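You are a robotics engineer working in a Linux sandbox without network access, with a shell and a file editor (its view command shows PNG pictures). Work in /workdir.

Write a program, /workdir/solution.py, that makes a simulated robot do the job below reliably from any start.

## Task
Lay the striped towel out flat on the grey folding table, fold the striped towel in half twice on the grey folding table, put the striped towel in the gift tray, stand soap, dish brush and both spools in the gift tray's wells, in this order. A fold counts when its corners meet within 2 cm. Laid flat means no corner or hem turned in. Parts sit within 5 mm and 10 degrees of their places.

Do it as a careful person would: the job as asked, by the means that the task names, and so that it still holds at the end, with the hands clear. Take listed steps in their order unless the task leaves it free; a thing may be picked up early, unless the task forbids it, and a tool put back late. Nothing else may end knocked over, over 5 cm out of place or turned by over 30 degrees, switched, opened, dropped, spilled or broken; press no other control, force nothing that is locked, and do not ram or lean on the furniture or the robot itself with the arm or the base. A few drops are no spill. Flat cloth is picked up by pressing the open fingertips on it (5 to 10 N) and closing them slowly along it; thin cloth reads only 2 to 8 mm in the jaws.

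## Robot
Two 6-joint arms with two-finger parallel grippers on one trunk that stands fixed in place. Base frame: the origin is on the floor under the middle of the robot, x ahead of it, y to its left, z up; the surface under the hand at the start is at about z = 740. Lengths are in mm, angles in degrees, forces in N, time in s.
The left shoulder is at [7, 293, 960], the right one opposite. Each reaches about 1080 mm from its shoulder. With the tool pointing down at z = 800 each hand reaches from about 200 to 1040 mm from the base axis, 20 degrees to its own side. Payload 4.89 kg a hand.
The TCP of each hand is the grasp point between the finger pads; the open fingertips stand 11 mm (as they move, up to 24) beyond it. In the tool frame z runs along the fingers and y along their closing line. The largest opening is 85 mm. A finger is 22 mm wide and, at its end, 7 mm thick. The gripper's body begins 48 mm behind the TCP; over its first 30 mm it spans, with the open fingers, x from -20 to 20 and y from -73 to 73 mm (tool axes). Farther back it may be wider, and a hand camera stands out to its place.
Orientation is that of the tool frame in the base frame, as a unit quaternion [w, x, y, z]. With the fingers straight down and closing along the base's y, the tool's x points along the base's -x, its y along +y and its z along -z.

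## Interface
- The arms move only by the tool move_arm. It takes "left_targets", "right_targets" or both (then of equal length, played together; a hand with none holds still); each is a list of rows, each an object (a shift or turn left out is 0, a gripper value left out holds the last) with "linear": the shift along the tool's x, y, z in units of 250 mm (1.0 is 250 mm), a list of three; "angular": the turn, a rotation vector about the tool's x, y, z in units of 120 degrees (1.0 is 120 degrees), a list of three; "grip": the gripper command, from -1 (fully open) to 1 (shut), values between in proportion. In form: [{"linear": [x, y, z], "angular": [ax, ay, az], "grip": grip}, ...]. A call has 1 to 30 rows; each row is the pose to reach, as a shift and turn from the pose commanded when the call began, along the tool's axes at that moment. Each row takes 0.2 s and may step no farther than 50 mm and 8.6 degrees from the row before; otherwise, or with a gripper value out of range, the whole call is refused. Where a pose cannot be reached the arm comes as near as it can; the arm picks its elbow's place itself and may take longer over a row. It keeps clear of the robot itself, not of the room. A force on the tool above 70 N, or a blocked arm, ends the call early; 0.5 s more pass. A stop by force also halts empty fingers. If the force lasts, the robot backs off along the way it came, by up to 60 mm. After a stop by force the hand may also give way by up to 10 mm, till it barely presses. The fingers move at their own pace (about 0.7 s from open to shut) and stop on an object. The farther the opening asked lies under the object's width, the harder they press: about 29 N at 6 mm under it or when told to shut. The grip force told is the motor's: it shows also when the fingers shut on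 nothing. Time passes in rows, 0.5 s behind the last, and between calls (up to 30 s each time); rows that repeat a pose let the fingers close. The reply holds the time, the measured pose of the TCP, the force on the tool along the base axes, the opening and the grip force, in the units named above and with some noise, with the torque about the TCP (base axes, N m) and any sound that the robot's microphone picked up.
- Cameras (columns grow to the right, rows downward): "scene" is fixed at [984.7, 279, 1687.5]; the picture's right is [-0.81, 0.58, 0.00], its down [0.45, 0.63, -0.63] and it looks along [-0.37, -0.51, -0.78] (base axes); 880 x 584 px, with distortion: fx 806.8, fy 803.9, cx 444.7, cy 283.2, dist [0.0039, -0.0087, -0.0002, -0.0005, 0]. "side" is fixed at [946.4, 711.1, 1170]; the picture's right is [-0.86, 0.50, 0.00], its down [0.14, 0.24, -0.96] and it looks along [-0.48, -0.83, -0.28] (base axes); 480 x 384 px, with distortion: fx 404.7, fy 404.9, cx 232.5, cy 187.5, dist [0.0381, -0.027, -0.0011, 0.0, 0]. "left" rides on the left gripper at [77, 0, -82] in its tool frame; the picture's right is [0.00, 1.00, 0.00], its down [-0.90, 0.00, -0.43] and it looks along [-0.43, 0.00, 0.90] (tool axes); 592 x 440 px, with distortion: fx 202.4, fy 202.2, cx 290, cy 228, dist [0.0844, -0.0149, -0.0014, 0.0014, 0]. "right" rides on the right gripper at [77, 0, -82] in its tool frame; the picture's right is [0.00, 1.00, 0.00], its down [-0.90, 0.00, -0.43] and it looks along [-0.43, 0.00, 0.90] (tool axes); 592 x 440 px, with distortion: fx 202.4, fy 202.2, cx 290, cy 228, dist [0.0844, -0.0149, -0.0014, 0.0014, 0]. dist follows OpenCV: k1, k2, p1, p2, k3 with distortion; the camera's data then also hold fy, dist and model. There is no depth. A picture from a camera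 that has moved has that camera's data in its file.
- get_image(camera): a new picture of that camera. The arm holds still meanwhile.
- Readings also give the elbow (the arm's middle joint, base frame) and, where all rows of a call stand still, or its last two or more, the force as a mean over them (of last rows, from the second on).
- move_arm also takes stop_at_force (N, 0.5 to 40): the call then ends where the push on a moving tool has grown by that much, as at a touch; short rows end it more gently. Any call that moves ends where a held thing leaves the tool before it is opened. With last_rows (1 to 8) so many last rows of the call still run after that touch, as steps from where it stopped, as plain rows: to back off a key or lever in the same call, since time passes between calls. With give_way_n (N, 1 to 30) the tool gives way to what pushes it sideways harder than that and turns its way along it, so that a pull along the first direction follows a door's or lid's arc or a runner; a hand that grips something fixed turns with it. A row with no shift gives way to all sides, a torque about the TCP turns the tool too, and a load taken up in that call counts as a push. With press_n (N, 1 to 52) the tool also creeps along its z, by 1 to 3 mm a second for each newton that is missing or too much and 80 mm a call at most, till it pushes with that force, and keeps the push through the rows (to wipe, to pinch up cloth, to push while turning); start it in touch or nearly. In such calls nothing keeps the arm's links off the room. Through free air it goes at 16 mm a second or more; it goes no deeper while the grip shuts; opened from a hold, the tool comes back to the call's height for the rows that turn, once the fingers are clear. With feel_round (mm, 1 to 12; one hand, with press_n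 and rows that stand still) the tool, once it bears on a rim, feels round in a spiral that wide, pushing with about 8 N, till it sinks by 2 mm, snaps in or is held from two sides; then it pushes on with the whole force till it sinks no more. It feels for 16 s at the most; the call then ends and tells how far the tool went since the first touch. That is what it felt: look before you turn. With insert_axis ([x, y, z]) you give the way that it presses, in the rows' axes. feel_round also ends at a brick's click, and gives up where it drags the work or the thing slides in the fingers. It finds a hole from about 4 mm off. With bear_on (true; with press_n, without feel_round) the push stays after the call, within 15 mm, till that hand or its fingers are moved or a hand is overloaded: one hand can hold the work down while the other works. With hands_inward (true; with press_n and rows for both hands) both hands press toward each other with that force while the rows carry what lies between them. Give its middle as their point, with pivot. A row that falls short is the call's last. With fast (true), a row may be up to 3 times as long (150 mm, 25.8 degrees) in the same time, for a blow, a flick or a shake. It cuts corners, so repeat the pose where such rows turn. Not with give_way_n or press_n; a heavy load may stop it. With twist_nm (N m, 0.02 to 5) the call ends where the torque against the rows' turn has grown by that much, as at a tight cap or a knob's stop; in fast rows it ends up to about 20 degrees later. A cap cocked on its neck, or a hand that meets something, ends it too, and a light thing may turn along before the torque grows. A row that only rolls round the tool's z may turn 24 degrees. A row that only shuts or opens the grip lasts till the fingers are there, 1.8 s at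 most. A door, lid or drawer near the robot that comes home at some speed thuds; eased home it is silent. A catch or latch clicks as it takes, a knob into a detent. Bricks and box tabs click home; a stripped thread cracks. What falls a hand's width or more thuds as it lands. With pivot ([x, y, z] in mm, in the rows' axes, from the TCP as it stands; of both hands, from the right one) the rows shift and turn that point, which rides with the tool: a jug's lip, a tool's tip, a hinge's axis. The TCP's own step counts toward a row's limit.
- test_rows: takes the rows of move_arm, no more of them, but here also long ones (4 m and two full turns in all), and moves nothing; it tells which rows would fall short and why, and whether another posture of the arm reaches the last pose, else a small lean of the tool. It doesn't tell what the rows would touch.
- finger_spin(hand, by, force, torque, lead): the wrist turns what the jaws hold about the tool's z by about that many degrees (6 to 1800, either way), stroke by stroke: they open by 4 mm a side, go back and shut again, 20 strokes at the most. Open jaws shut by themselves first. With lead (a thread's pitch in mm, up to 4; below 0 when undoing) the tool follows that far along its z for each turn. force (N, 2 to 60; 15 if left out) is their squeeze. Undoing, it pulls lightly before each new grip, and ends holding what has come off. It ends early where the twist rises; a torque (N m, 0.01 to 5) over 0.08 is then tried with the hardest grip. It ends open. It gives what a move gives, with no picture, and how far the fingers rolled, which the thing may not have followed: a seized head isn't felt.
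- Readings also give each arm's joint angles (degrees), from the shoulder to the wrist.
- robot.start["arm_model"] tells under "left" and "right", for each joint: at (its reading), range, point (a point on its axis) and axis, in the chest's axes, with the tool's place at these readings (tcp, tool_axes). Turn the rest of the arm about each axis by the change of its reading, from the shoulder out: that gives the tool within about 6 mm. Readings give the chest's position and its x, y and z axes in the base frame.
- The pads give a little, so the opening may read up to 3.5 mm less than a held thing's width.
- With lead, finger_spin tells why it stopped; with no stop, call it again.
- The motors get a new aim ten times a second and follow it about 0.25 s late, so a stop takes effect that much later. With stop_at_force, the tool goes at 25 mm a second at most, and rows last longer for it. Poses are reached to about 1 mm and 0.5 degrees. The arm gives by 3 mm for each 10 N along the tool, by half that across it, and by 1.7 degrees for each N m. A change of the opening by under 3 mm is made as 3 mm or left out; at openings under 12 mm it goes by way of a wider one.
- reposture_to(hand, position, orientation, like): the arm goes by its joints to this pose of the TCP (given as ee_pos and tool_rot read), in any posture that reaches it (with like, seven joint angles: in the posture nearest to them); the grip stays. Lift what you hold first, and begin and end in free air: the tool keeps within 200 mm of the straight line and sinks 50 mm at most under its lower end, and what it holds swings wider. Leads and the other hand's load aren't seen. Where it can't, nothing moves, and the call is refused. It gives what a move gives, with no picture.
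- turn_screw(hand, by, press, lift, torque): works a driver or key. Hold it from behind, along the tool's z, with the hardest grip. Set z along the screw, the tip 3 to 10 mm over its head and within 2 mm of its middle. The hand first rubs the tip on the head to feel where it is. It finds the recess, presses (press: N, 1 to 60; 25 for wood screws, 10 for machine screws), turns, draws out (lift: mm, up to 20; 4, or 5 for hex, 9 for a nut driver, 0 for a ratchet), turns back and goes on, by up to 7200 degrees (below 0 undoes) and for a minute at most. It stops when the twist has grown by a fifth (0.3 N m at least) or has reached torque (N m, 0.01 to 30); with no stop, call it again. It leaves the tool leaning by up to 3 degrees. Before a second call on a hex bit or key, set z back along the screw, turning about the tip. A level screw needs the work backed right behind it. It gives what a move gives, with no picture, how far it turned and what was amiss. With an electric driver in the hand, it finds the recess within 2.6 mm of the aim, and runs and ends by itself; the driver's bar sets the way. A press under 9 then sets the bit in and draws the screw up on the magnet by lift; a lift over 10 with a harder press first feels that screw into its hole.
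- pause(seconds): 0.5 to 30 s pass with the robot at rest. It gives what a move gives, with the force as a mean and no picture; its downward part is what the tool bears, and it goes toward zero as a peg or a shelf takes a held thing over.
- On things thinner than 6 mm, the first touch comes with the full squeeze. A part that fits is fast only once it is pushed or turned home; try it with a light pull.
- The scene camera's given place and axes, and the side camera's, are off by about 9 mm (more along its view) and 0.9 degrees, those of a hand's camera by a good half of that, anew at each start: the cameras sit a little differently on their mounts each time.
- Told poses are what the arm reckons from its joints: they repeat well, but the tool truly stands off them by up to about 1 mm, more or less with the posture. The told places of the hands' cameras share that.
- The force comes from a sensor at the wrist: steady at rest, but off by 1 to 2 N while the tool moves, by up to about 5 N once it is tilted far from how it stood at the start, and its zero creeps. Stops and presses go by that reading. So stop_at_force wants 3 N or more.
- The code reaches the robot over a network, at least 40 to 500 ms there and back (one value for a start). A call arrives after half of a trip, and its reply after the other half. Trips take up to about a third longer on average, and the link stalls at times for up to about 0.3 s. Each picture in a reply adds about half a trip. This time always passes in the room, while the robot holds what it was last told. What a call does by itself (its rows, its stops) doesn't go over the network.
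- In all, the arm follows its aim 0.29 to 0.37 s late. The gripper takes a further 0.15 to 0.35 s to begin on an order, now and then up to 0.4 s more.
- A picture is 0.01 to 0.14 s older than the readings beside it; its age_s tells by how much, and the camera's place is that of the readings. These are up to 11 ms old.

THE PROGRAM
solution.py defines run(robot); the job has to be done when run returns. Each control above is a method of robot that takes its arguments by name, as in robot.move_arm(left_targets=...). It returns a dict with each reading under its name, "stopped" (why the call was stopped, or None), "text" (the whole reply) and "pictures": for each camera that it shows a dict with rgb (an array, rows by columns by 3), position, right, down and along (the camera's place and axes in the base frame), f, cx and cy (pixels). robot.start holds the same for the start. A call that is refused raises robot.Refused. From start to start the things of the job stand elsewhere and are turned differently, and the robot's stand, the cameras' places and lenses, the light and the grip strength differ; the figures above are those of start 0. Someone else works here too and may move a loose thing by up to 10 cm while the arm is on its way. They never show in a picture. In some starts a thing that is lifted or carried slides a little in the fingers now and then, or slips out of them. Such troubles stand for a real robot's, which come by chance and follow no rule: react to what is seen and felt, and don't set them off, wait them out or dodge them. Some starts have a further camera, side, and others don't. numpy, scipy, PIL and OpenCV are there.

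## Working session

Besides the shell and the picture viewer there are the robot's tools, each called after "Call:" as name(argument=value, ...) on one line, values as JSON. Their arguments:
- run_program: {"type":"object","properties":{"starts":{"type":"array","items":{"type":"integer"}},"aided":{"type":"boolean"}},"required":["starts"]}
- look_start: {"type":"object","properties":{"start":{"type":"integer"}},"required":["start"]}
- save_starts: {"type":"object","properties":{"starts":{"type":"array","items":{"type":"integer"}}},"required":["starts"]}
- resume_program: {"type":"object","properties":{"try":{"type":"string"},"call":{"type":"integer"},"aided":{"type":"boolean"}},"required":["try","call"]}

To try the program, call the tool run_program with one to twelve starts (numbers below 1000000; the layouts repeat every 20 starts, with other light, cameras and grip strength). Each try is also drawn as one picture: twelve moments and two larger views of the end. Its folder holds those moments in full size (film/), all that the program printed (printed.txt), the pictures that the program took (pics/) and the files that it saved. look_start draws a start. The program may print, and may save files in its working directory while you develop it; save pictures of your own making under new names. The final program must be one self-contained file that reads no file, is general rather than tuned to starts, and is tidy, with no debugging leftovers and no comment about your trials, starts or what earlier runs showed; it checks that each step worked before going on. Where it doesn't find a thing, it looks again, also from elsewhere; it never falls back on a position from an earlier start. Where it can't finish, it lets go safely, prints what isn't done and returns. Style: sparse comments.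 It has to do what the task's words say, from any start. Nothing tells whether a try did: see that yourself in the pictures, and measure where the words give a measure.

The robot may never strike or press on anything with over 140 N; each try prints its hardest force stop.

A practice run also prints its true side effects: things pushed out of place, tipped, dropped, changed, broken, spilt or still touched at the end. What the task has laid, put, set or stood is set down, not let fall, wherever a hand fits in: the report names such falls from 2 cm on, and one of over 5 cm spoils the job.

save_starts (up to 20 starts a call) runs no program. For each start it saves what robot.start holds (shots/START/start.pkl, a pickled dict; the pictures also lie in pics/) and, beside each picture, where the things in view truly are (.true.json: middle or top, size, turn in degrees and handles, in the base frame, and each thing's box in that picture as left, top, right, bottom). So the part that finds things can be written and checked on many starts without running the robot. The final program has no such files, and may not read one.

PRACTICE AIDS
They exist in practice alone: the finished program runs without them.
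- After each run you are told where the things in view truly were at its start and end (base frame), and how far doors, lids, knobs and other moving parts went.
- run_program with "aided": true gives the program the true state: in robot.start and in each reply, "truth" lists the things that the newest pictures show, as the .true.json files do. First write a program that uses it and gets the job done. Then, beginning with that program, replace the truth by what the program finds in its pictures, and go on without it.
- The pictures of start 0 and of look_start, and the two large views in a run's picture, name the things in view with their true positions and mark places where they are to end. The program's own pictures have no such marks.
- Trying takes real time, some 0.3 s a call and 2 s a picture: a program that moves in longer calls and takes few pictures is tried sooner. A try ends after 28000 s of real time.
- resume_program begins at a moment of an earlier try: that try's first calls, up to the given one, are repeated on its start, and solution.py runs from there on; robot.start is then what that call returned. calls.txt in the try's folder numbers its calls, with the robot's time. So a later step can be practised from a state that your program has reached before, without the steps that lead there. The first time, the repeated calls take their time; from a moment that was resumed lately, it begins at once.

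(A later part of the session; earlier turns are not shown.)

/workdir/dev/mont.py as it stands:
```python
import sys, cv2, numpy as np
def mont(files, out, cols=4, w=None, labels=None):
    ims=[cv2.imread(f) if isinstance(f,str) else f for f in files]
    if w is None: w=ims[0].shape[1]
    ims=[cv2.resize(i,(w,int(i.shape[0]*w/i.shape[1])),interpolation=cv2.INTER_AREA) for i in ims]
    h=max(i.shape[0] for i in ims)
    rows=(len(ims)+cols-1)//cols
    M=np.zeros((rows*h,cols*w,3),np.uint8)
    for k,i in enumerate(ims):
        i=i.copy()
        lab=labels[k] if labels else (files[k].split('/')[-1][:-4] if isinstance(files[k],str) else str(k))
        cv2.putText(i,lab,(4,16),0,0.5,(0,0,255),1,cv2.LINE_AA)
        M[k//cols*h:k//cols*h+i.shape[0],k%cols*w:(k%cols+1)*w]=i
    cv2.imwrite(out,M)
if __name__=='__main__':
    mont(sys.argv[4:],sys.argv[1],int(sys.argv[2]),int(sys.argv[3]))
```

View /workdir/view/a.png

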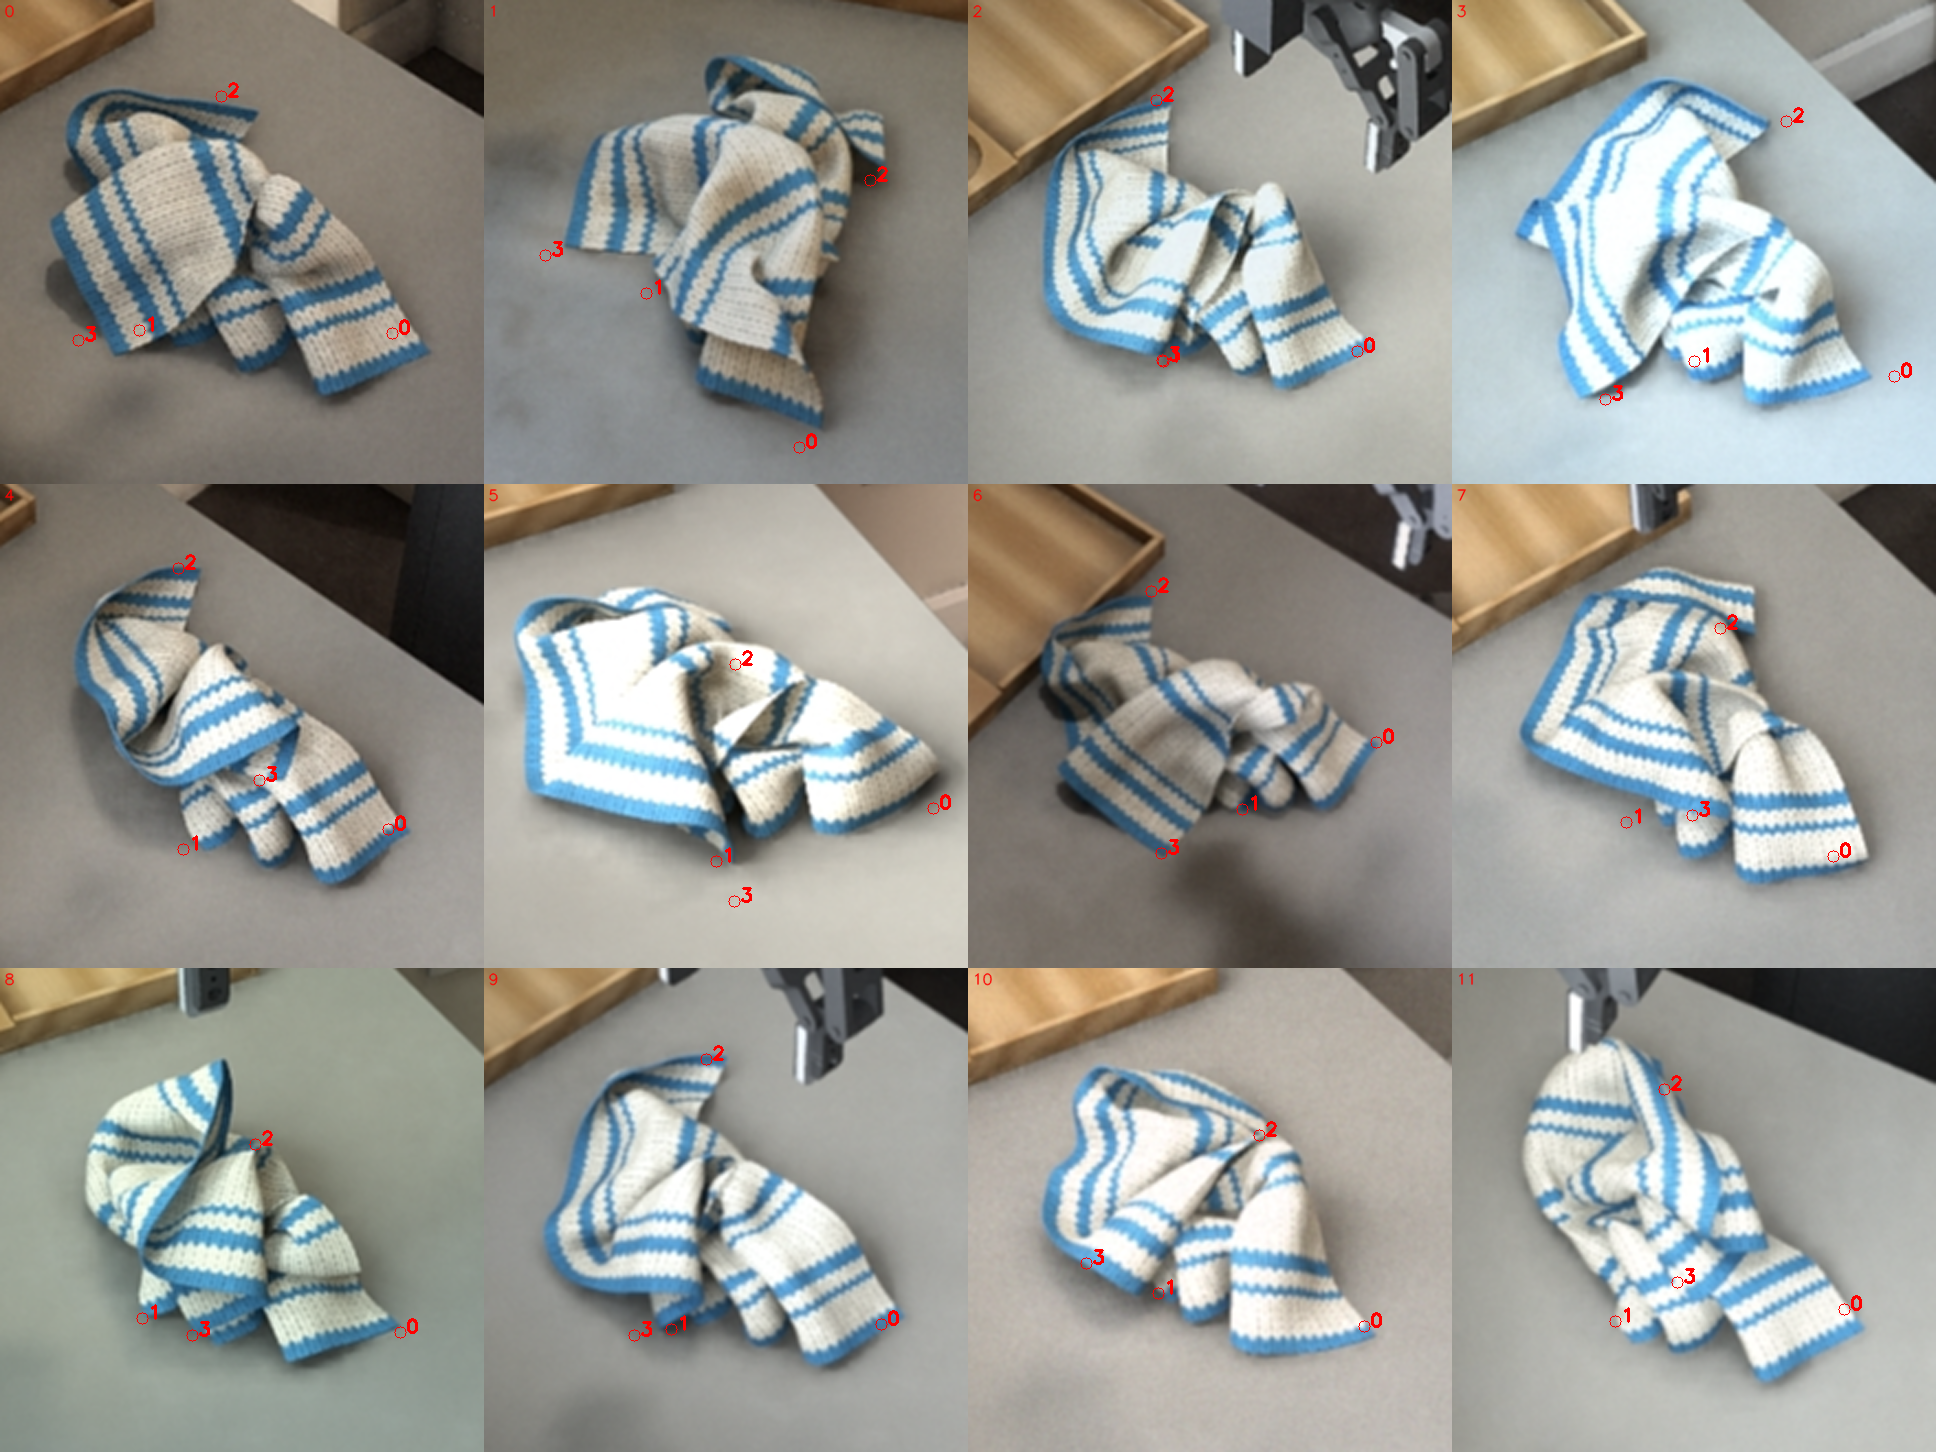

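```bash
cd /workdir; cat > dev/core0.py <<'E'
import time
import numpy as np
import cv2
from scipy.spatial.transform import Rotation as Rot, Slerp

HANDS = ("left", "right")
DOWN = np.diag([-1.0, 1.0, -1.0])

def V(*a): return np.array(a, float)
def unit(v): return np.asarray(v, float) / (np.linalg.norm(v) + 1e-12)
def turn(axis, deg): return Rot.from_rotvec(unit(axis) * np.radians(deg)).as_matrix()
def down(yaw=0.0): return turn((0, 0, 1), yaw) @ DOWN
def quat_matrix(q): return Rot.from_quat([q[1], q[2], q[3], q[0]]).as_matrix()
def grip_for(width): return float(np.clip(1 - 2 * width / 85.0, -1, 1))

class Rig:
    def __init__(s, robot):
        s.robot = robot
        s.r = robot.start
        s.pose, s.grip = {}, {}
        for h in HANDS:
            s.sync(h)
            w = s.width(h)
            s.grip[h] = 1.0 if s.r[h + "_gripper_force"] > 8 else grip_for(w)
    def sync(s, h): s.pose[h] = (s.at(h), quat_matrix(s.r[h + "_tool_rot"]))
    def at(s, h): return np.array(s.r[h + "_ee_pos"], float)
    def width(s, h): return s.r[h + "_gripper_width"]
    def force(s, h): return np.array(s.r[h + "_force"], float)
    def rows(s, paths, **kw):
        args = {}
        for h, path in paths.items():
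            p0, R0 = s.pose[h]
            args[h + "_targets"] = [{"linear": (R0.T @ (p - p0) / 250).tolist(),
                                     "angular": (np.degrees(Rot.from_matrix(R0.T @ R).as_rotvec()) / 120).tolist(),
                                     "grip": float(g)} for p, R, g in path]
        t = time.time()
        s.r = s.robot.move_arm(**args, **kw)
        for h, path in paths.items():
            s.pose[h] = path[-1][:2]; s.grip[h] = path[-1][2]
            if s.r["stopped"] or "press_n" in kw or np.linalg.norm(s.at(h) - path[-1][0]) > 6: s.sync(h)
        print("  [%.1f|%.1fs] n=%d" % (s.r["clock"], time.time() - t, len(path)), kw, s.r["stopped"], *["%s p%s e%s f%s w%.1f gf%.0f" % (h[0], s.at(h), np.round(s.at(h) - paths[h][-1][0], 1), s.force(h), s.width(h), s.r[h + "_gripper_force"]) for h in paths])
        return s.r["stopped"]
    def go(s, step=45.0, hold=0, astep=8.0, **kw):
        goals = {h: kw.pop(h) for h in HANDS if h in kw}
        goals = {h: (g if isinstance(g, list) else [g]) for h, g in goals.items()}
        paths = {h: [] for h in goals}
        cur = {h: (*s.pose[h], s.grip[h]) for h in goals}
        for k in range(len(next(iter(goals.values())))):
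            nxt, n = {}, 1
            for h in goals:
                g = goals[h][k]
                g = g if isinstance(g, tuple) else (g,)
                g = tuple(c if i >= len(g) or g[i] is None else g[i] for i, c in enumerate(cur[h]))
                nxt[h] = (np.array(g[0], float), g[1], g[2])
                ang = np.degrees(Rot.from_matrix(cur[h][1].T @ g[1]).magnitude())
                n = max(n, int(np.ceil(np.linalg.norm(nxt[h][0] - cur[h][0]) / step - 1e-6)), int(np.ceil(ang / astep)))
            for h in goals:
                rv = Rot.from_matrix(cur[h][1].T @ nxt[h][1]).as_rotvec()
                for i in range(1, n + 1):
                    t = i / n
                    paths[h].append((cur[h][0] + t * (nxt[h][0] - cur[h][0]), cur[h][1] @ Rot.from_rotvec(t * rv).as_matrix(), cur[h][2] + t * (nxt[h][2] - cur[h][2])))
            cur = nxt
        for h in goals: paths[h] += [cur[h]] * hold
        n = len(next(iter(paths.values())))
        size = int(np.ceil(n / np.ceil(n / 30)))
        for i in range(0, n, size):
            if s.rows({h: p[i:i + size] for h, p in paths.items()}, **kw): return s.r["stopped"]
    def look(s, cam):
        t = time.time()
        r = s.robot.get_image(camera=cam)
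        if "truth" in r: s.truth = r["truth"]
        print("  look", cam, "%.1fs" % (time.time() - t))
        return r["pictures"][cam]
    def towel(s, r=None):
        t = (r or s.r).get("truth")
        t = t["things"] if isinstance(t, dict) else t
        for o in t or []:
            if o["name"] == "striped towel": return o
E
cat > dev/e1.py <<'E'
def run(robot):
    import os
    print(os.getcwd(), os.listdir('.'), dir(robot))
    g = Rig(robot)
    print(robot.start["truth"])
    tw = g.towel()
    c = np.array(tw["own_corners"][0]); m = np.array(tw["centre"])
    g.go(left=(V(m[0], m[1], 960), down(0)))
    print(g.r["text"]); print({k: v for k, v in g.r.items() if k not in ("text", "pictures")}); print(list(g.r["pictures"]))
    r = robot.get_image(camera="left")
    print({k: v for k, v in r.items() if k not in ("pictures",)})
    d = unit((m - c)[:2]); 
    p = c[:2] + 18 * d
    yaw = np.degrees(np.arctan2(d[1], d[0])) + 90
    yaw = (yaw + 90) % 180 - 90
    g.go(left=[(V(*p, 850), down(yaw), grip_for(40)), (V(*p, 775),)])
    g.look("left")
    g.go(left=V(*p, 745), stop_at_force=4, step=5)
    print(g.r["text"])
    g.go(left=(None, None, None), hold=3, press_n=7)
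    print(g.r["text"])
    P, R = g.pose["left"]
    g.rows({"left": [(P, R, x) for x in np.linspace(grip_for(40), 1, 8)] + [(P, R, 1)] * 2}, press_n=7)
    print(g.r["text"])
    g.look("left")
    g.go(left=V(*p, 850), step=25)
    g.look("scene")
    g.go(left=V(600, 100, 1250), step=40)
    print(g.towel())
    g.go(right=(V(600, -200, 1020), turn((1,0,0),60) @ down(90)))
    print(g.towel())
    g.look("scene"); g.look("right"); g.look("left"); g.look("side")
E
cat dev/core0.py dev/e1.py > solution.py
```

```text
(no output)
```

Call:
run_program(starts=[1], aided=true)

```text
start 1: the program ran to its end; ended at 22 s after 16 calls; force stops 0; side effects: none; picture: runs/002_start1/film.png
truly, at the start (base frame, mm): striped towel middle [583.0, 37.0, 765.0], its own corners [[544.0, 165.0, 741.0], [637.0, 73.0, 741.0], [491.0, -15.0, 760.0], [664.0, 56.0, 741.0]], 21% lying open; grey folding table top [738.0, 103.0, 740.0], turned -90.0 degrees; gift tray top [558.0, -262.0, 745.0], turned -90.0 degrees; round soap middle [782.0, -384.0, 757.0], turned -3.0 degrees; dish brush middle [697.0, -489.0, 771.0], turned 167.0 degrees; yarn spool middle [510.0, -518.0, 765.0], turned 41.0 degrees; yarn spool middle [568.0, -479.0, 765.0], turned 11.0 degrees; gift tray middle [592.0, -262.0, 752.0], turned -90.0 degrees
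truly, at the end (base frame, mm): striped towel middle [579.0, 47.0, 762.0], its own corners [[537.0, 181.0, 741.0], [634.0, 80.0, 741.0], [487.0, -18.0, 758.0], [657.0, 74.0, 741.0]], 22% lying open; grey folding table top [738.0, 103.0, 740.0], turned -90.0 degrees; gift tray top [558.0, -262.0, 745.0], turned -90.0 degrees; round soap middle [782.0, -384.0, 757.0], turned -3.0 degrees; dish brush middle [697.0, -489.0, 771.0], turned 167.0 degrees; yarn spool middle [510.0, -518.0, 765.0], turned 41.0 degrees; yarn spool middle [568.0, -479.0, 765.0], turned 11.0 degrees; gift tray middle [592.0, -262.0, 752.0], turned -90.0 degrees
266.1, 356.1, 1326.0]
right_ee_pos: [446.6, -338.0, 979.9]
right_tool_rot: [0.0, -0.001, 1.0, 0.0]
right_force: [0.7, 0.2, 0.2]
right_mean force: [0.45, 0.07, 0.34]
right_wrist_torque: [-0.01, 0.12, 0.01]
right_gripper_width: 85.1
right_gripper_force: 0.1
right_joint angles: [-7.8, -12.0, 0.0, 125.2, 113.1, 90.0, -7.9]
right_elbow: [-27.1, -400.8, 1376.0]
left joints allow a turn about the tool's z of: [200.0, -140.0]
chest position: [-0.2, 0.1, 960.0]
chest axes: [[1.0, 0.0, 0.0001], [0.0, 1.0, 0.0], [-0.0001, 0.0, 1.0]]
  [10.9|10.2s] n=10 {'press_n': 7} None l p[549.7 146.5 766.2] e[ 0.  -0.6  1.2] f[ 0.6 -1.4  6.7] w0.0 gf25
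clock: 10.9
left_ee_pos: [549.7, 146.5, 766.2]
left_tool_rot: [0.001, -0.145, 0.989, -0.002]
left_force: [0.6, -1.4, 6.7]
left_mean force: [0.28, -1.54, 7.06]
left_wrist_torque: [-0.07, -0.12, 0.0]
left_gripper_width: 0.0
left_gripper_force: 25.1
left_joint angles: [15.3, 30.4, 0.0, 113.9, 144.5, 89.8, 32.0]
left_elbow: [266.2, 356.9, 1325.9]
right_ee_pos: [446.6, -338.1, 979.9]
right_tool_rot: [0.0, -0.001, 1.0, 0.0]
right_force: [0.3, -0.1, 0.2]
right_mean force: [0.49, 0.1, 0.32]
right_wrist_torque: [0.03, 0.06, 0.02]
right_gripper_width: 85.1
right_gripper_force: 0.0
right_joint angles: [-7.8, -12.0, 0.0, 125.2, 113.1, 90.0, -7.9]
right_elbow: [-27.1, -400.8, 1376.0]
left joints allow a turn about the tool's z of: [200.0, -140.0]
chest position: [-0.2, -0.0, 960.0]
chest axes: [[1.0, 0.0, 0.0001], [0.0, 1.0, 0.0001], [-0.0001, -0.0001, 1.0]]
  look left 2.1s
  [13.0|3.4s] n=4 {} None l p[549.  148.4 847.2] e[-0.2  0.6 -2.8] f[-0.4  0.2 -0.6] w0.0 gf25
  look scene 1.7s
  [16.4|2.2s] n=11 {} None l p[ 600.7  100.  1247.2] e[ 0.7  0.  -2.8] f[0.  0.2 0.1] w0.0 gf25
{'name': 'striped towel', 'centre': [579.0, 47.0, 762.0], 'corners': [[487.0, -18.0, 758.0], [591.0, -68.0, 769.0], [605.0, 166.0, 747.0], [537.0, 181.0, 741.0]], 'top_z': 812.0, 'own_corners': [[537.0, 181.0, 741.0], [634.0, 80.0, 741.0], [487.0, -18.0, 758.0], [657.0, 74.0, 741.0]], 'lies_open': 0.22}
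  [20.2|3.0s] n=14 {} None r p[ 599.9 -200.1 1019.6] e[-0.1 -0.1 -0.4] f[ 0.1 -1.2  0.8] w85.1 gf0
{'name': 'striped towel', 'centre': [579.0, 47.0, 762.0], 'corners': [[487.0, -18.0, 758.0], [591.0, -68.0, 769.0], [605.0, 166.0, 747.0], [537.0, 181.0, 741.0]], 'top_z': 812.0, 'own_corners': [[537.0, 181.0, 741.0], [634.0, 80.0, 741.0], [487.0, -18.0, 758.0], [657.0, 74.0, 741.0]], 'lies_open': 0.22}
  look scene 1.9s
  look right 1.7s
  look left 1.0s
  look side 0.6s
```

```bash
cd /workdir; ls -R runs | head -70; cat runs/002_start1/calls.txt; grep -v "^right_\|^chest" runs/002_start1/printed.txt | cut -c1-1500 | head -120
```

```text
runs:
002_start1

runs/002_start1:
calls.txt
film
film.png
pics
printed.txt
solution.py

runs/002_start1/film:
00_0s.png
01_6s.png
02_6s.png
03_11s.png
04_11s.png
05_13s.png
06_13s.png
07_20s.png
08_20s.png
09_20s.png
10_20s.png
11_22s.png

runs/002_start1/pics:
000_left.json
000_left.png
000_right.json
000_right.png
000_scene.json
000_scene.png
000_side.json
000_side.png
002_left.json
002_left.png
004_left.json
004_left.png
010_left.json
010_left.png
012_scene.json
012_scene.png
016_scene.json
016_scene.png
017_right.json
017_right.png
018_left.json
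018_left.png
019_side.json
019_side.png
1 1.2 s move_arm
2 1.4 s get_image
3 3.6 s move_arm
4 3.9 s get_image
5 5.6 s move_arm
6 7.2 s move_arm
7 10.9 s move_arm
8 11.2 s get_image
9 13.0 s move_arm
10 13.3 s get_image
11 16.4 s move_arm
12 20.2 s move_arm
13 20.5 s get_image
14 20.9 s get_image
15 21.2 s get_image
16 21.6 s get_image
/workdir/runs/002_start1 ['.link', 'solution.py', 'printed.txt', 'pics'] ['Refused', '__class__', '__delattr__', '__dict__', '__dir__', '__doc__', '__eq__', '__firstlineno__', '__format__', '__ge__', '__getattr__', '__getattribute__', '__getstate__', '__gt__', '__hash__', '__init__', '__init_subclass__', '__le__', '__lt__', '__module__', '__ne__', '__new__', '__reduce__', '__reduce_ex__', '__repr__', '__setattr__', '__sizeof__', '__static_attributes__', '__str__', '__subclasshook__', '__weakref__', '_answer', '_n', 'start']
[{'name': 'striped towel', 'centre': [583.0, 37.0, 765.0], 'corners': [[491.0, -15.0, 760.0], [588.0, -75.0, 764.0], [664.0, 56.0, 741.0], [544.0, 165.0, 741.0]], 'top_z': 824.0, 'own_corners': [[544.0, 165.0, 741.0], [637.0, 73.0, 741.0], [491.0, -15.0, 760.0], [664.0, 56.0, 741.0]], 'lies_open': 0.21}, {'name': 'grey folding table', 'top': [738.0, 103.0, 740.0], 'size': [1370.0, 700.0], 'yaw': -90.0}, {'name': 'gift tray', 'top': [558.0, -262.0, 745.0], 'size': [234.0, 168.0], 'yaw': -90.0}, {'name': 'round soap', 'centre': [782.0, -384.0, 757.0], 'size': [53.0, 53.0, 34.0], 'yaw': -3.0, 'tilt': 0, 'foot_top_z': [740.0, 774.0]}, {'name': 'dish brush', 'centre': [697.0, -489.0, 771.0], 'size': [44.0, 44.0, 63.0], 'yaw': 167.0, 'tilt': 0, 'foot_top_z': [740.0, 803.0]}, {'name': 'yarn spool', 'centre': [510.0, -518.0, 765.0], 'size': [32.0, 32.0, 50.0], 'yaw': 41.0, 'tilt': 0, 'foot_top_z': [740.0, 790.0]}, {'name': 'yarn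 spool', 'centre': [568.0, -479.0, 765.0], 'size': [32.0, 32.0, 50.0], 'yaw': 11.0, 'tilt': 0, 'foot_top_z': [740.0, 790.0]}, {'name': 'gift tray', 'centre': [592.0, -262.0, 752.0], 'size': [250.0, 252.0, 24.0], 'yaw': -90.0, 'tilt': 0, 'foot_top_z': [740.0, 764.0]}]
  [1.2|0.9s] n=2 {} None l p[582.9  36.7 959.5] e[-0.1 -0.3 -0.5] f[ 0.4 -0.3  0.2] w85.1 gf0
clock: 1.2
left_ee_pos: [582.9, 36.7, 959.5]
left_tool_rot: [0.001, -0.001, 1.0, 0.0]
left_force: [0.4, -0.3, 0.2]
left_wrist_torque: [0.03, 0.07, 0.02]
left_gripper_width: 85.1
left_gripper_force: 0.0
left_joint angles: [24.3, 23.7, 0.0, 88.5, 112.3, 90.0, 24.4]
left_elbow: [213.0, 342.9, 1348.9]
left joints allow a turn about the tool's z of: [200.0, -150.0]
{'stopped': None, 'clock': 1.2, 'left_ee_pos': [582.9, 36.7, 959.5], 'left_tool_rot': [0.001, -0.001, 1.0, 0.0], 'left_force': [0.4, -0.3, 0.2], 'left_wrist_torque': [0.03, 0.07, 0.02], 'left_gripper_width': 85.1, 'left_gripper_force': 0.0, 'left_joint angles': [24.3, 23.7, 0.0, 88.5, 112.3, 90.0, 24.4], 'left_elbow': [213.0, 342.9, 1348.9], 'right_ee_pos': [447.0, -337.8, 979.8], 'right_tool_rot': [0.0, -0.001, 1.0, 0.0], 'right_force': [0.1, 0.1, 0.2], 'right_wrist_torque': [-0.02, 0.06, 0.01], 'right_gripper_width': 85.1, 'right_gripper_force': 0.1, 'right_joint angles': [-7.8, -12.0, 0.0, 125.1, 113.1, 90.0, -7.9], 'right_elbow': [-27.1, -400.8, 1376.0], "left joints allow a turn about the tool's z of": [200.0, -150.0], 'chest position': [-0.1, 0.1, 960.0], 'chest axes': [[1.0, 0.0, 0.0], [0.0, 1.0, 0.0], [0.0, 0.0, 1.0]], 'truth': [{'name': 'striped towel', 'centre': [583.0, 37.0, 765.0], 'corners': [[491.0, -15.0, 760.0], [588.0, -75.0, 764.0], [664.0, 56.0, 741.0], [544.0, 165.0, 741.0]], 'top_z': 824.0, 'own_corners': [[544.0, 165.0, 741.0], [637.0, 73.0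, 741.0], [491.0, -15.0, 760.0], [664.0, 56.0, 741.0]], 'lies_open': 0.21}, {'name': 'grey folding table', 'top': [738.0, 103.0, 740.0], 'size': [1370.0, 700.0], 'yaw': -90.0}, {'name': 'gift tray', 'top': [558.0, -262.0, 745.0], 'size': [234.0, 168.0], 'yaw': -90.0}, {'name': 'round soap', 'centre': [782.0, -384.0, 757.0], 'size': [53.0, 53.0, 34.0], 'yaw': -3.0, 'tilt': 0, 'foot_top_z': [740.0, 774.0]}, {'name': 'dis
[]
{'stopped': None, 'text': 'taken', 'taken': '', 'truth': [{'name': 'striped towel', 'centre': [583.0, 37.0, 765.0], 'corners': [[491.0, -15.0, 760.0], [588.0, -75.0, 764.0], [664.0, 56.0, 741.0], [544.0, 165.0, 741.0]], 'top_z': 824.0, 'own_corners': [[544.0, 165.0, 741.0], [637.0, 73.0, 741.0], [491.0, -15.0, 760.0], [664.0, 56.0, 741.0]], 'lies_open': 0.21}, {'name': 'grey folding table', 'top': [738.0, 103.0, 740.0], 'size': [1370.0, 700.0], 'yaw': -90.0}, {'name': 'gift tray', 'top': [558.0, -262.0, 745.0], 'size': [234.0, 168.0], 'yaw': -90.0}, {'name': 'round soap', 'centre': [782.0, -384.0, 757.0], 'size': [53.0, 53.0, 34.0], 'yaw': -3.0, 'tilt': 0, 'foot_top_z': [740.0, 774.0]}, {'name': 'dish brush', 'centre': [697.0, -489.0, 771.0], 'size': [44.0, 44.0, 63.0], 'yaw': 167.0, 'tilt': 0, 'foot_top_z': [740.0, 803.0]}, {'name': 'yarn spool', 'centre': [510.0, -518.0, 765.0], 'size': [32.0, 32.0, 50.0], 'yaw': 41.0, 'tilt': 0, 'foot_top_z': [740.0, 790.0]}, {'name': 'yarn spool', 'centre': [568.0, -479.0, 765.0], 'size': [32.0, 32.0, 50.0], 'yaw': 11.0, 'tilt': 0, 'foot_top_z': [740.0, 790.0]}, {'name': 'gift tray', 'centre': [592.0, -262.0, 752.0], 'size': [250.0, 252.0, 24.0], 'yaw': -90.0, 'tilt': 0, 'foot_top_z': [740.0, 764.0]}]}
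  [3.6|2.0s] n=6 {} None l p[549.1 148.1 775.1] e[-0.1  0.3  0.1] f[ 0.  -0.1  0.2] w40.0 gf0
  look left 1.2s
  [5.6|3.9s] n=6 {'stop_at_force': 4} stopped in row 4 (left hand): the force on the tool changed by as much as was asked; the commanded pose now lies on the row's line, as far along as the tool got l p[549.6 148.1 765.6] e[ 0.4  0.3 20.6] f[-0.5 -0.1  2.2] w40.5 gf0
clock: 5.6
left_ee_pos: [549.6, 148.1, 765.6]
left_tool_rot: [0.002, -0.148, 0.989, -0.001]
left_force: [-0.5, -0.1, 2.2]
left_wrist_torque: [-0.02, -0.07, -0.01]
left_gripper_width: 40.5
left_gripper_force: 0.4
left_joint angles: [15.2, 30.5, 0.0, 114.1, 144.7, 90.1, 32.3]
left_elbow: [266.0, 356.9, 1325.9]
left joints allow a turn about the tool's z of: [200.0, -140.0]
stopped in row 4 (left hand): the force on the tool changed by as much as was asked; the commanded pose now lies on the row's line, as far along as the tool got
  [7.2|4.4s] n=4 {'press_n': 7} None l p[549.7 147.1 765. ] e[ 0.1 -1.  -0.6] f[-0.6 -0.3  6.3] w40.5 gf1
clock: 7.2
left_ee_pos: [549.7, 147.1, 765.0]
left_tool_rot: [0.004, -0.148, 0.989, -0.002]
left_force: [-0.6, -0.3, 6.3]
left_mean force: [-0.64, 0.07, 5.35]
left_wrist_torque: [-0.08, -0.09, -0.01]
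left_gripper_width: 40.5
left_gripper_force: 0.6
left_joint angles: [15.3, 30.5, 0.0, 114.2, 145.2, 90.0, 32.3]
left_elbow: [266.1, 356.1, 1326.0]
left joints allow a turn about the tool's z of: [200.0, -140.0]
  [10.9|10.2s] n=10 {'press_n': 7} None l p[549.7 146.5 766.2] e[ 0.  -0.6  1.2] f[ 0.6 -1.4  6.7] w0.0 gf25
clock: 10.9
left_ee_pos: [549.7, 146.5, 766.2]
left_tool_rot: [0.001, -0.145, 0.989, -0.002]
left_force: [0.6, -1.4, 6.7]
left_mean force: [0.28, -1.54, 7.06]
left_wrist_torque: [-0.07, -0.12, 0.0]
left_gripper_width: 0.0
left_gripper_force: 25.1
left_joint angles: [15.3, 30.4, 0.0, 113.9, 144.5, 89.8, 32.0]
left_elbow: [266.2, 356.9, 1325.9]
left joints allow a turn about the tool's z of: [200.0, -140.0]
  look left 2.1s
  [13.0|3.4s] n=4 {} None l p[549.  148.4 847.2] e[-0.2  0.6 -2.8] f[-0.4  0.2 -0.6] w0.0 gf25
  look scene 1.7s
  [16.4|2.2s] n=11 {} None l p[ 600.7  100.  1247.2] e[ 0.7  0.  -2.8] f[0.  0.2 0.1] w0.0 gf25
{'name': 'striped towel', 'centre': [579.0, 47.0, 762.0], 'corners': [[487.0, -18.0, 758.0], [591.0, -68.0, 769.0], [605.0, 166.0, 747.0], [537.0, 181.0, 741.0]], 'top_z': 812.0, 'own_corners': [[537.0, 181.0, 741.0], [634.0, 80.0, 741.0], [487.0, -18.0, 758.0], [657.0, 74.0, 741.0]], 'lies_open': 0.22}
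  [20.2|3.0s] n=14 {} None r p[ 599.9 -200.1 1019.6] e[-0.1 -0.1 -0.4] f[ 0.1 -1.2  0.8] w85.1 gf0
{'name': 'striped towel', 'centre': [579.0, 47.0, 762.0], 'corners': [[487.0, -18.0, 758.0], [591.0, -68.0, 769.0], [605.0, 166.0, 747.0], [537.0, 181.0, 741.0]], 'top_z': 812.0, 'own_corners': [[537.0, 181.0, 741.0], [634.0, 80.0, 741.0], [487.0, -18.0, 758.0], [657.0, 74.0, 741.0]], 'lies_open': 0.22}
  look scene 1.9s
  look right 1.7s
  look left 1.0s
  look side 0.6s
```

View /workdir/runs/002_start1/film.png

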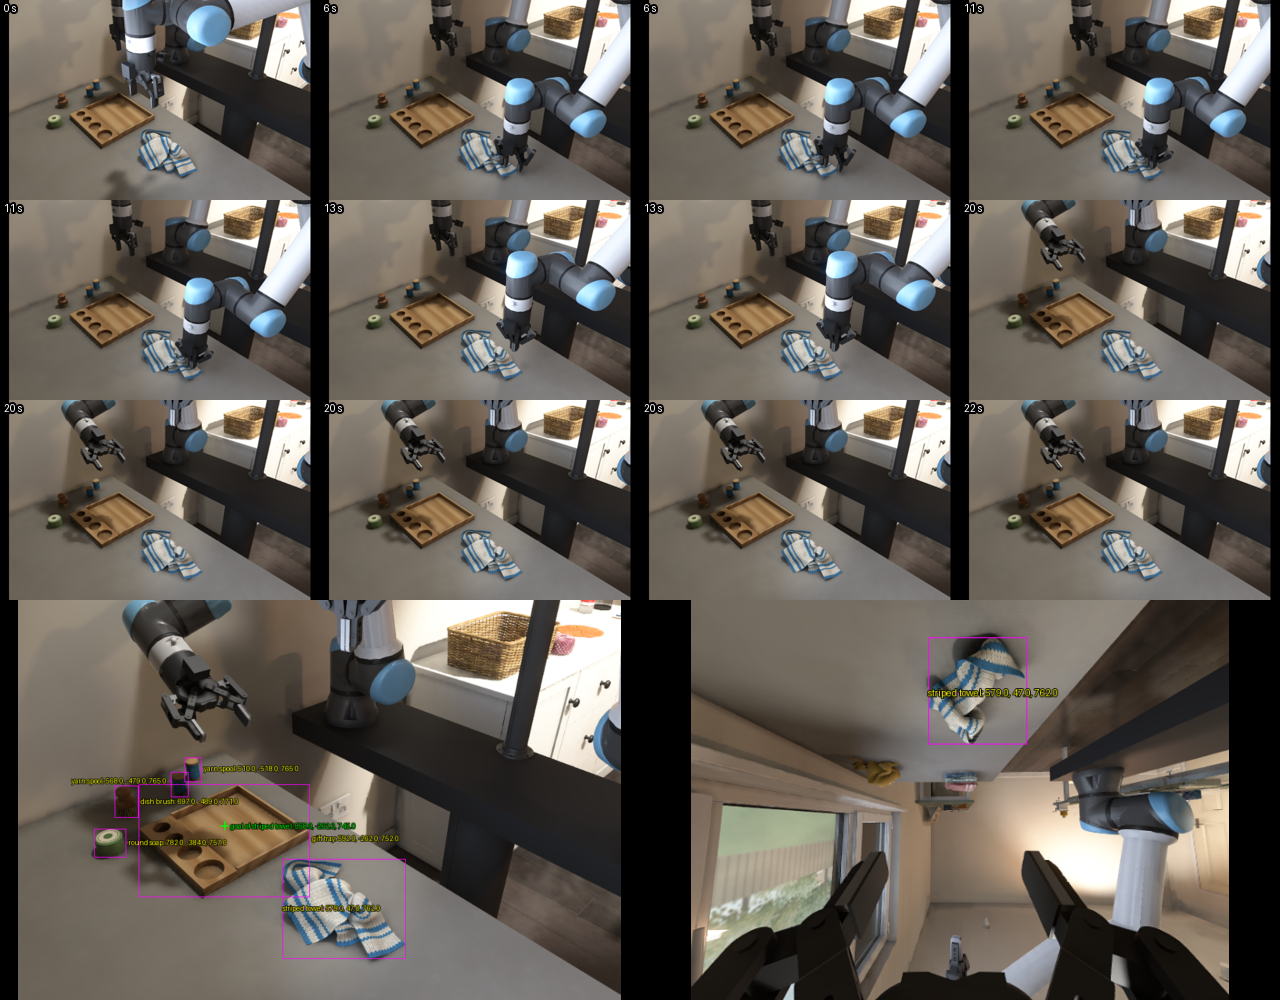

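```bash
cd /workdir; R=runs/002_start1/pics; python3 dev/mont.py view/a.png 2 888 $R/002_left.png $R/004_left.png $R/010_left.png $R/012_scene.png
```

```text
(no output)
```

View /workdir/view/a.png

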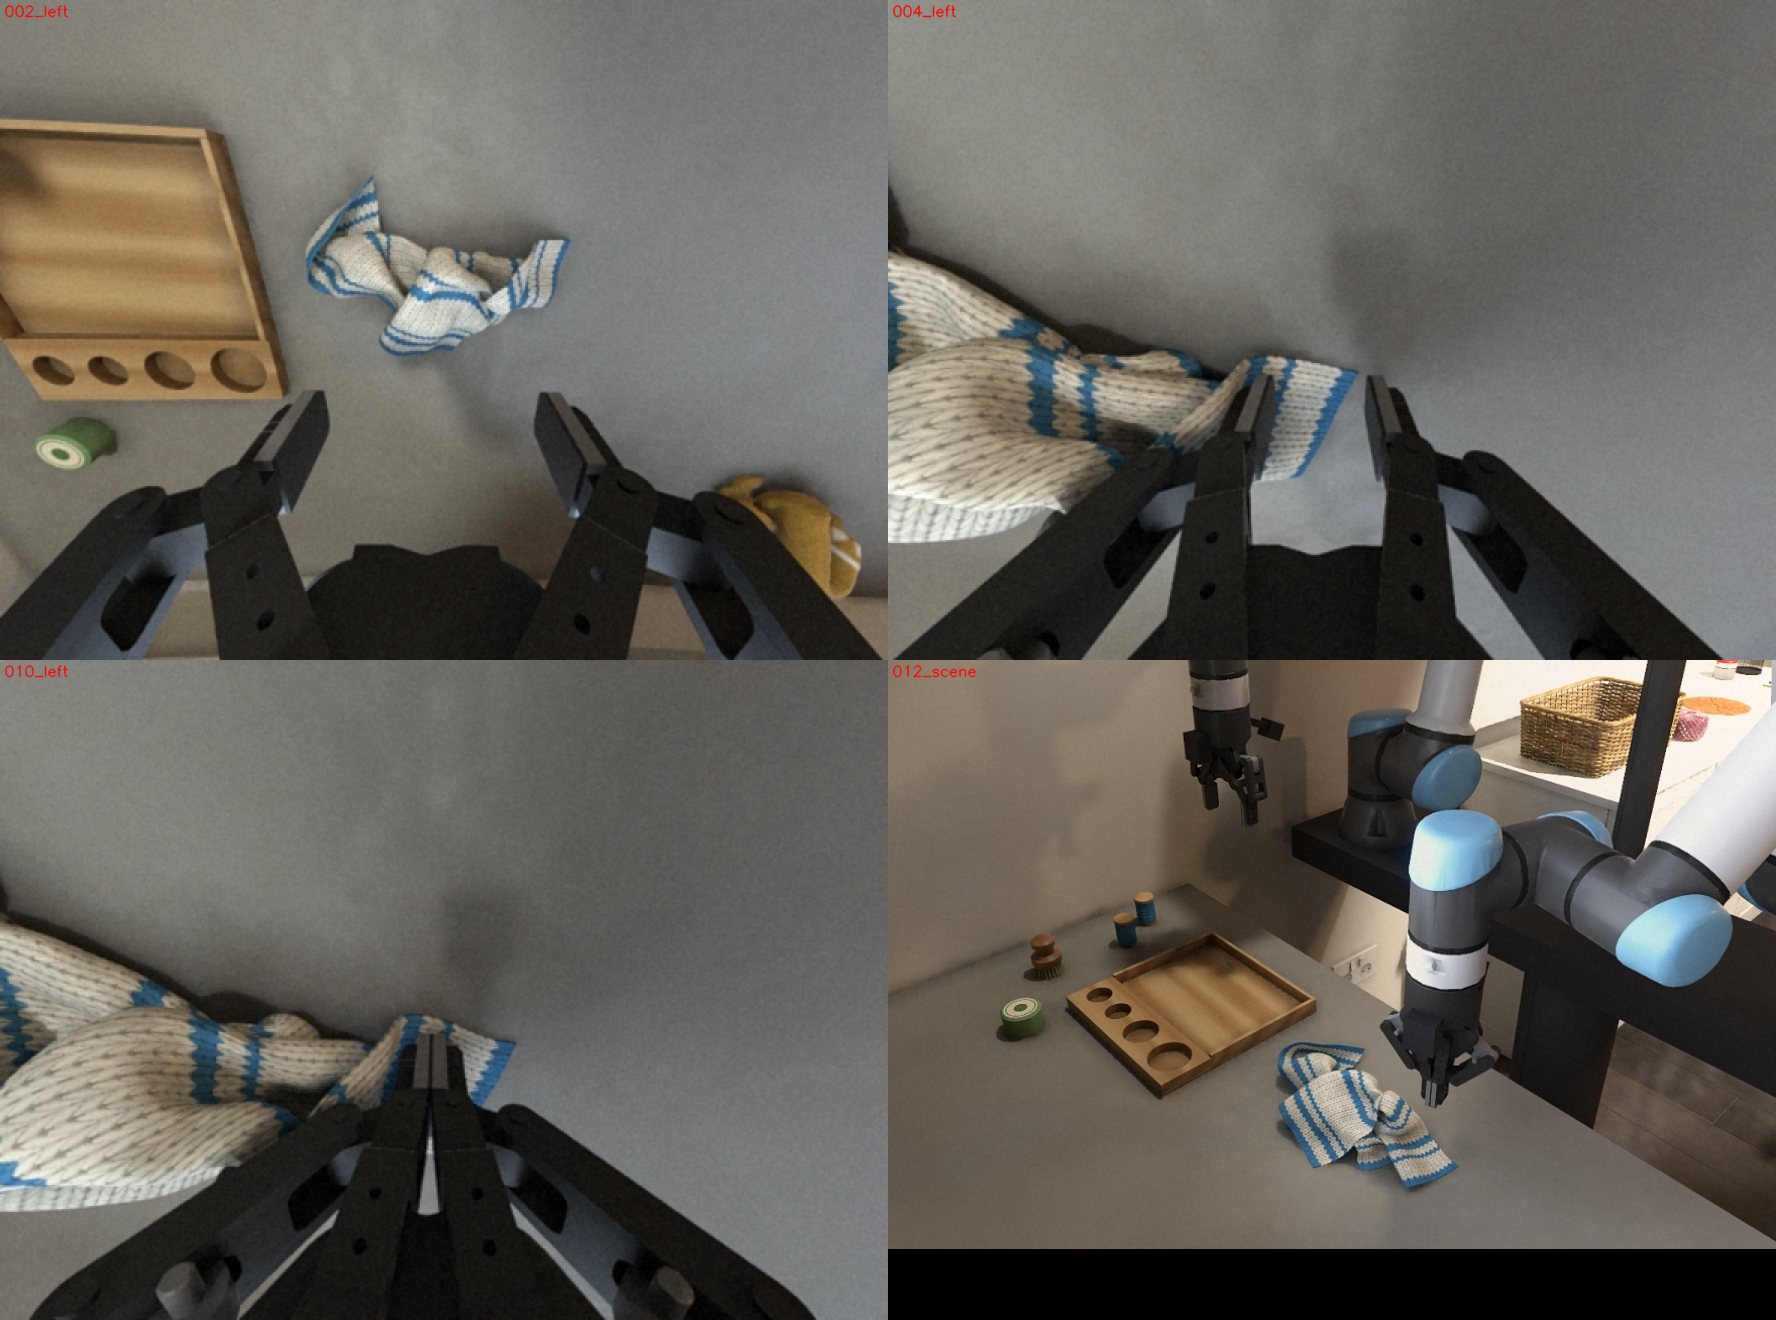

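```bash
cd /workdir; cat >> dev/core0.py <<'E'

def which(robot):
    import pickle
    L = [[646.1,29.8],[646.0,26.7],[560.9,10.3],[659.6,95.9],[560.0,21.1],[579.5,128.0],[559.0,33.6],[473.6,-27.4],[560.3,25.5],[556.5,62.2],[642.5,75.2],[560.4,-0.6],[472.3,-46.0],[646.5,20.5],[549.2,111.1],[550.9,104.4],[556.3,70.8],[549.2,110.6],[560.3,-19.2],[560.8,-0.1]]
    return int(np.argmin(np.linalg.norm(np.array(L) - robot.start["left_ee_pos"][:2], axis=1)))

def pinch(g, spots, width=36, force=7, z0=780):
    hs = list(spots)
    g.go(**{h: [(V(*spots[h][0][:2], 850), down(spots[h][1]), grip_for(width)), (V(*spots[h][0][:2], z0),)] for h in hs})
    for h in hs:
        g.go(**{h: V(*spots[h][0][:2], 745)}, stop_at_force=4, step=5)
        P, R = g.pose[h]
        g.rows({h: [(P, R, grip_for(width))] * 3 + [(P, R, x) for x in np.linspace(grip_for(width), 1, 6)[1:]] + [(P, R, 1)]}, press_n=force)
E
cat > dev/e1.py <<'E'
def run(robot):
    g = Rig(robot)
    k = which(robot)
    tw = g.towel()
    c = np.array(tw["own_corners"][0]); m = np.array(tw["centre"])
    d = unit(V(0.7, -0.7))
    p = c[:2] + 30 * d
    yaw = {1: -45, 3: 0, 4: 45}[k]
    pinch(g, {"left": (p, yaw)}, 30)
    g.look("left")
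    g.go(left=V(*p, 850), step=25)
    g.look("scene")
    print(g.towel())
    g.go(left=V(600, 100, 1250), step=40)
    print(g.towel())
    g.go(right=(V(600, -150, 1020), turn((1,0,0),70) @ down(90)))
    print(g.towel())
    g.look("scene"); g.look("right"); g.look("left"); g.look("side")
E
cat dev/core0.py dev/e1.py > solution.py
```

```text
(no output)
```

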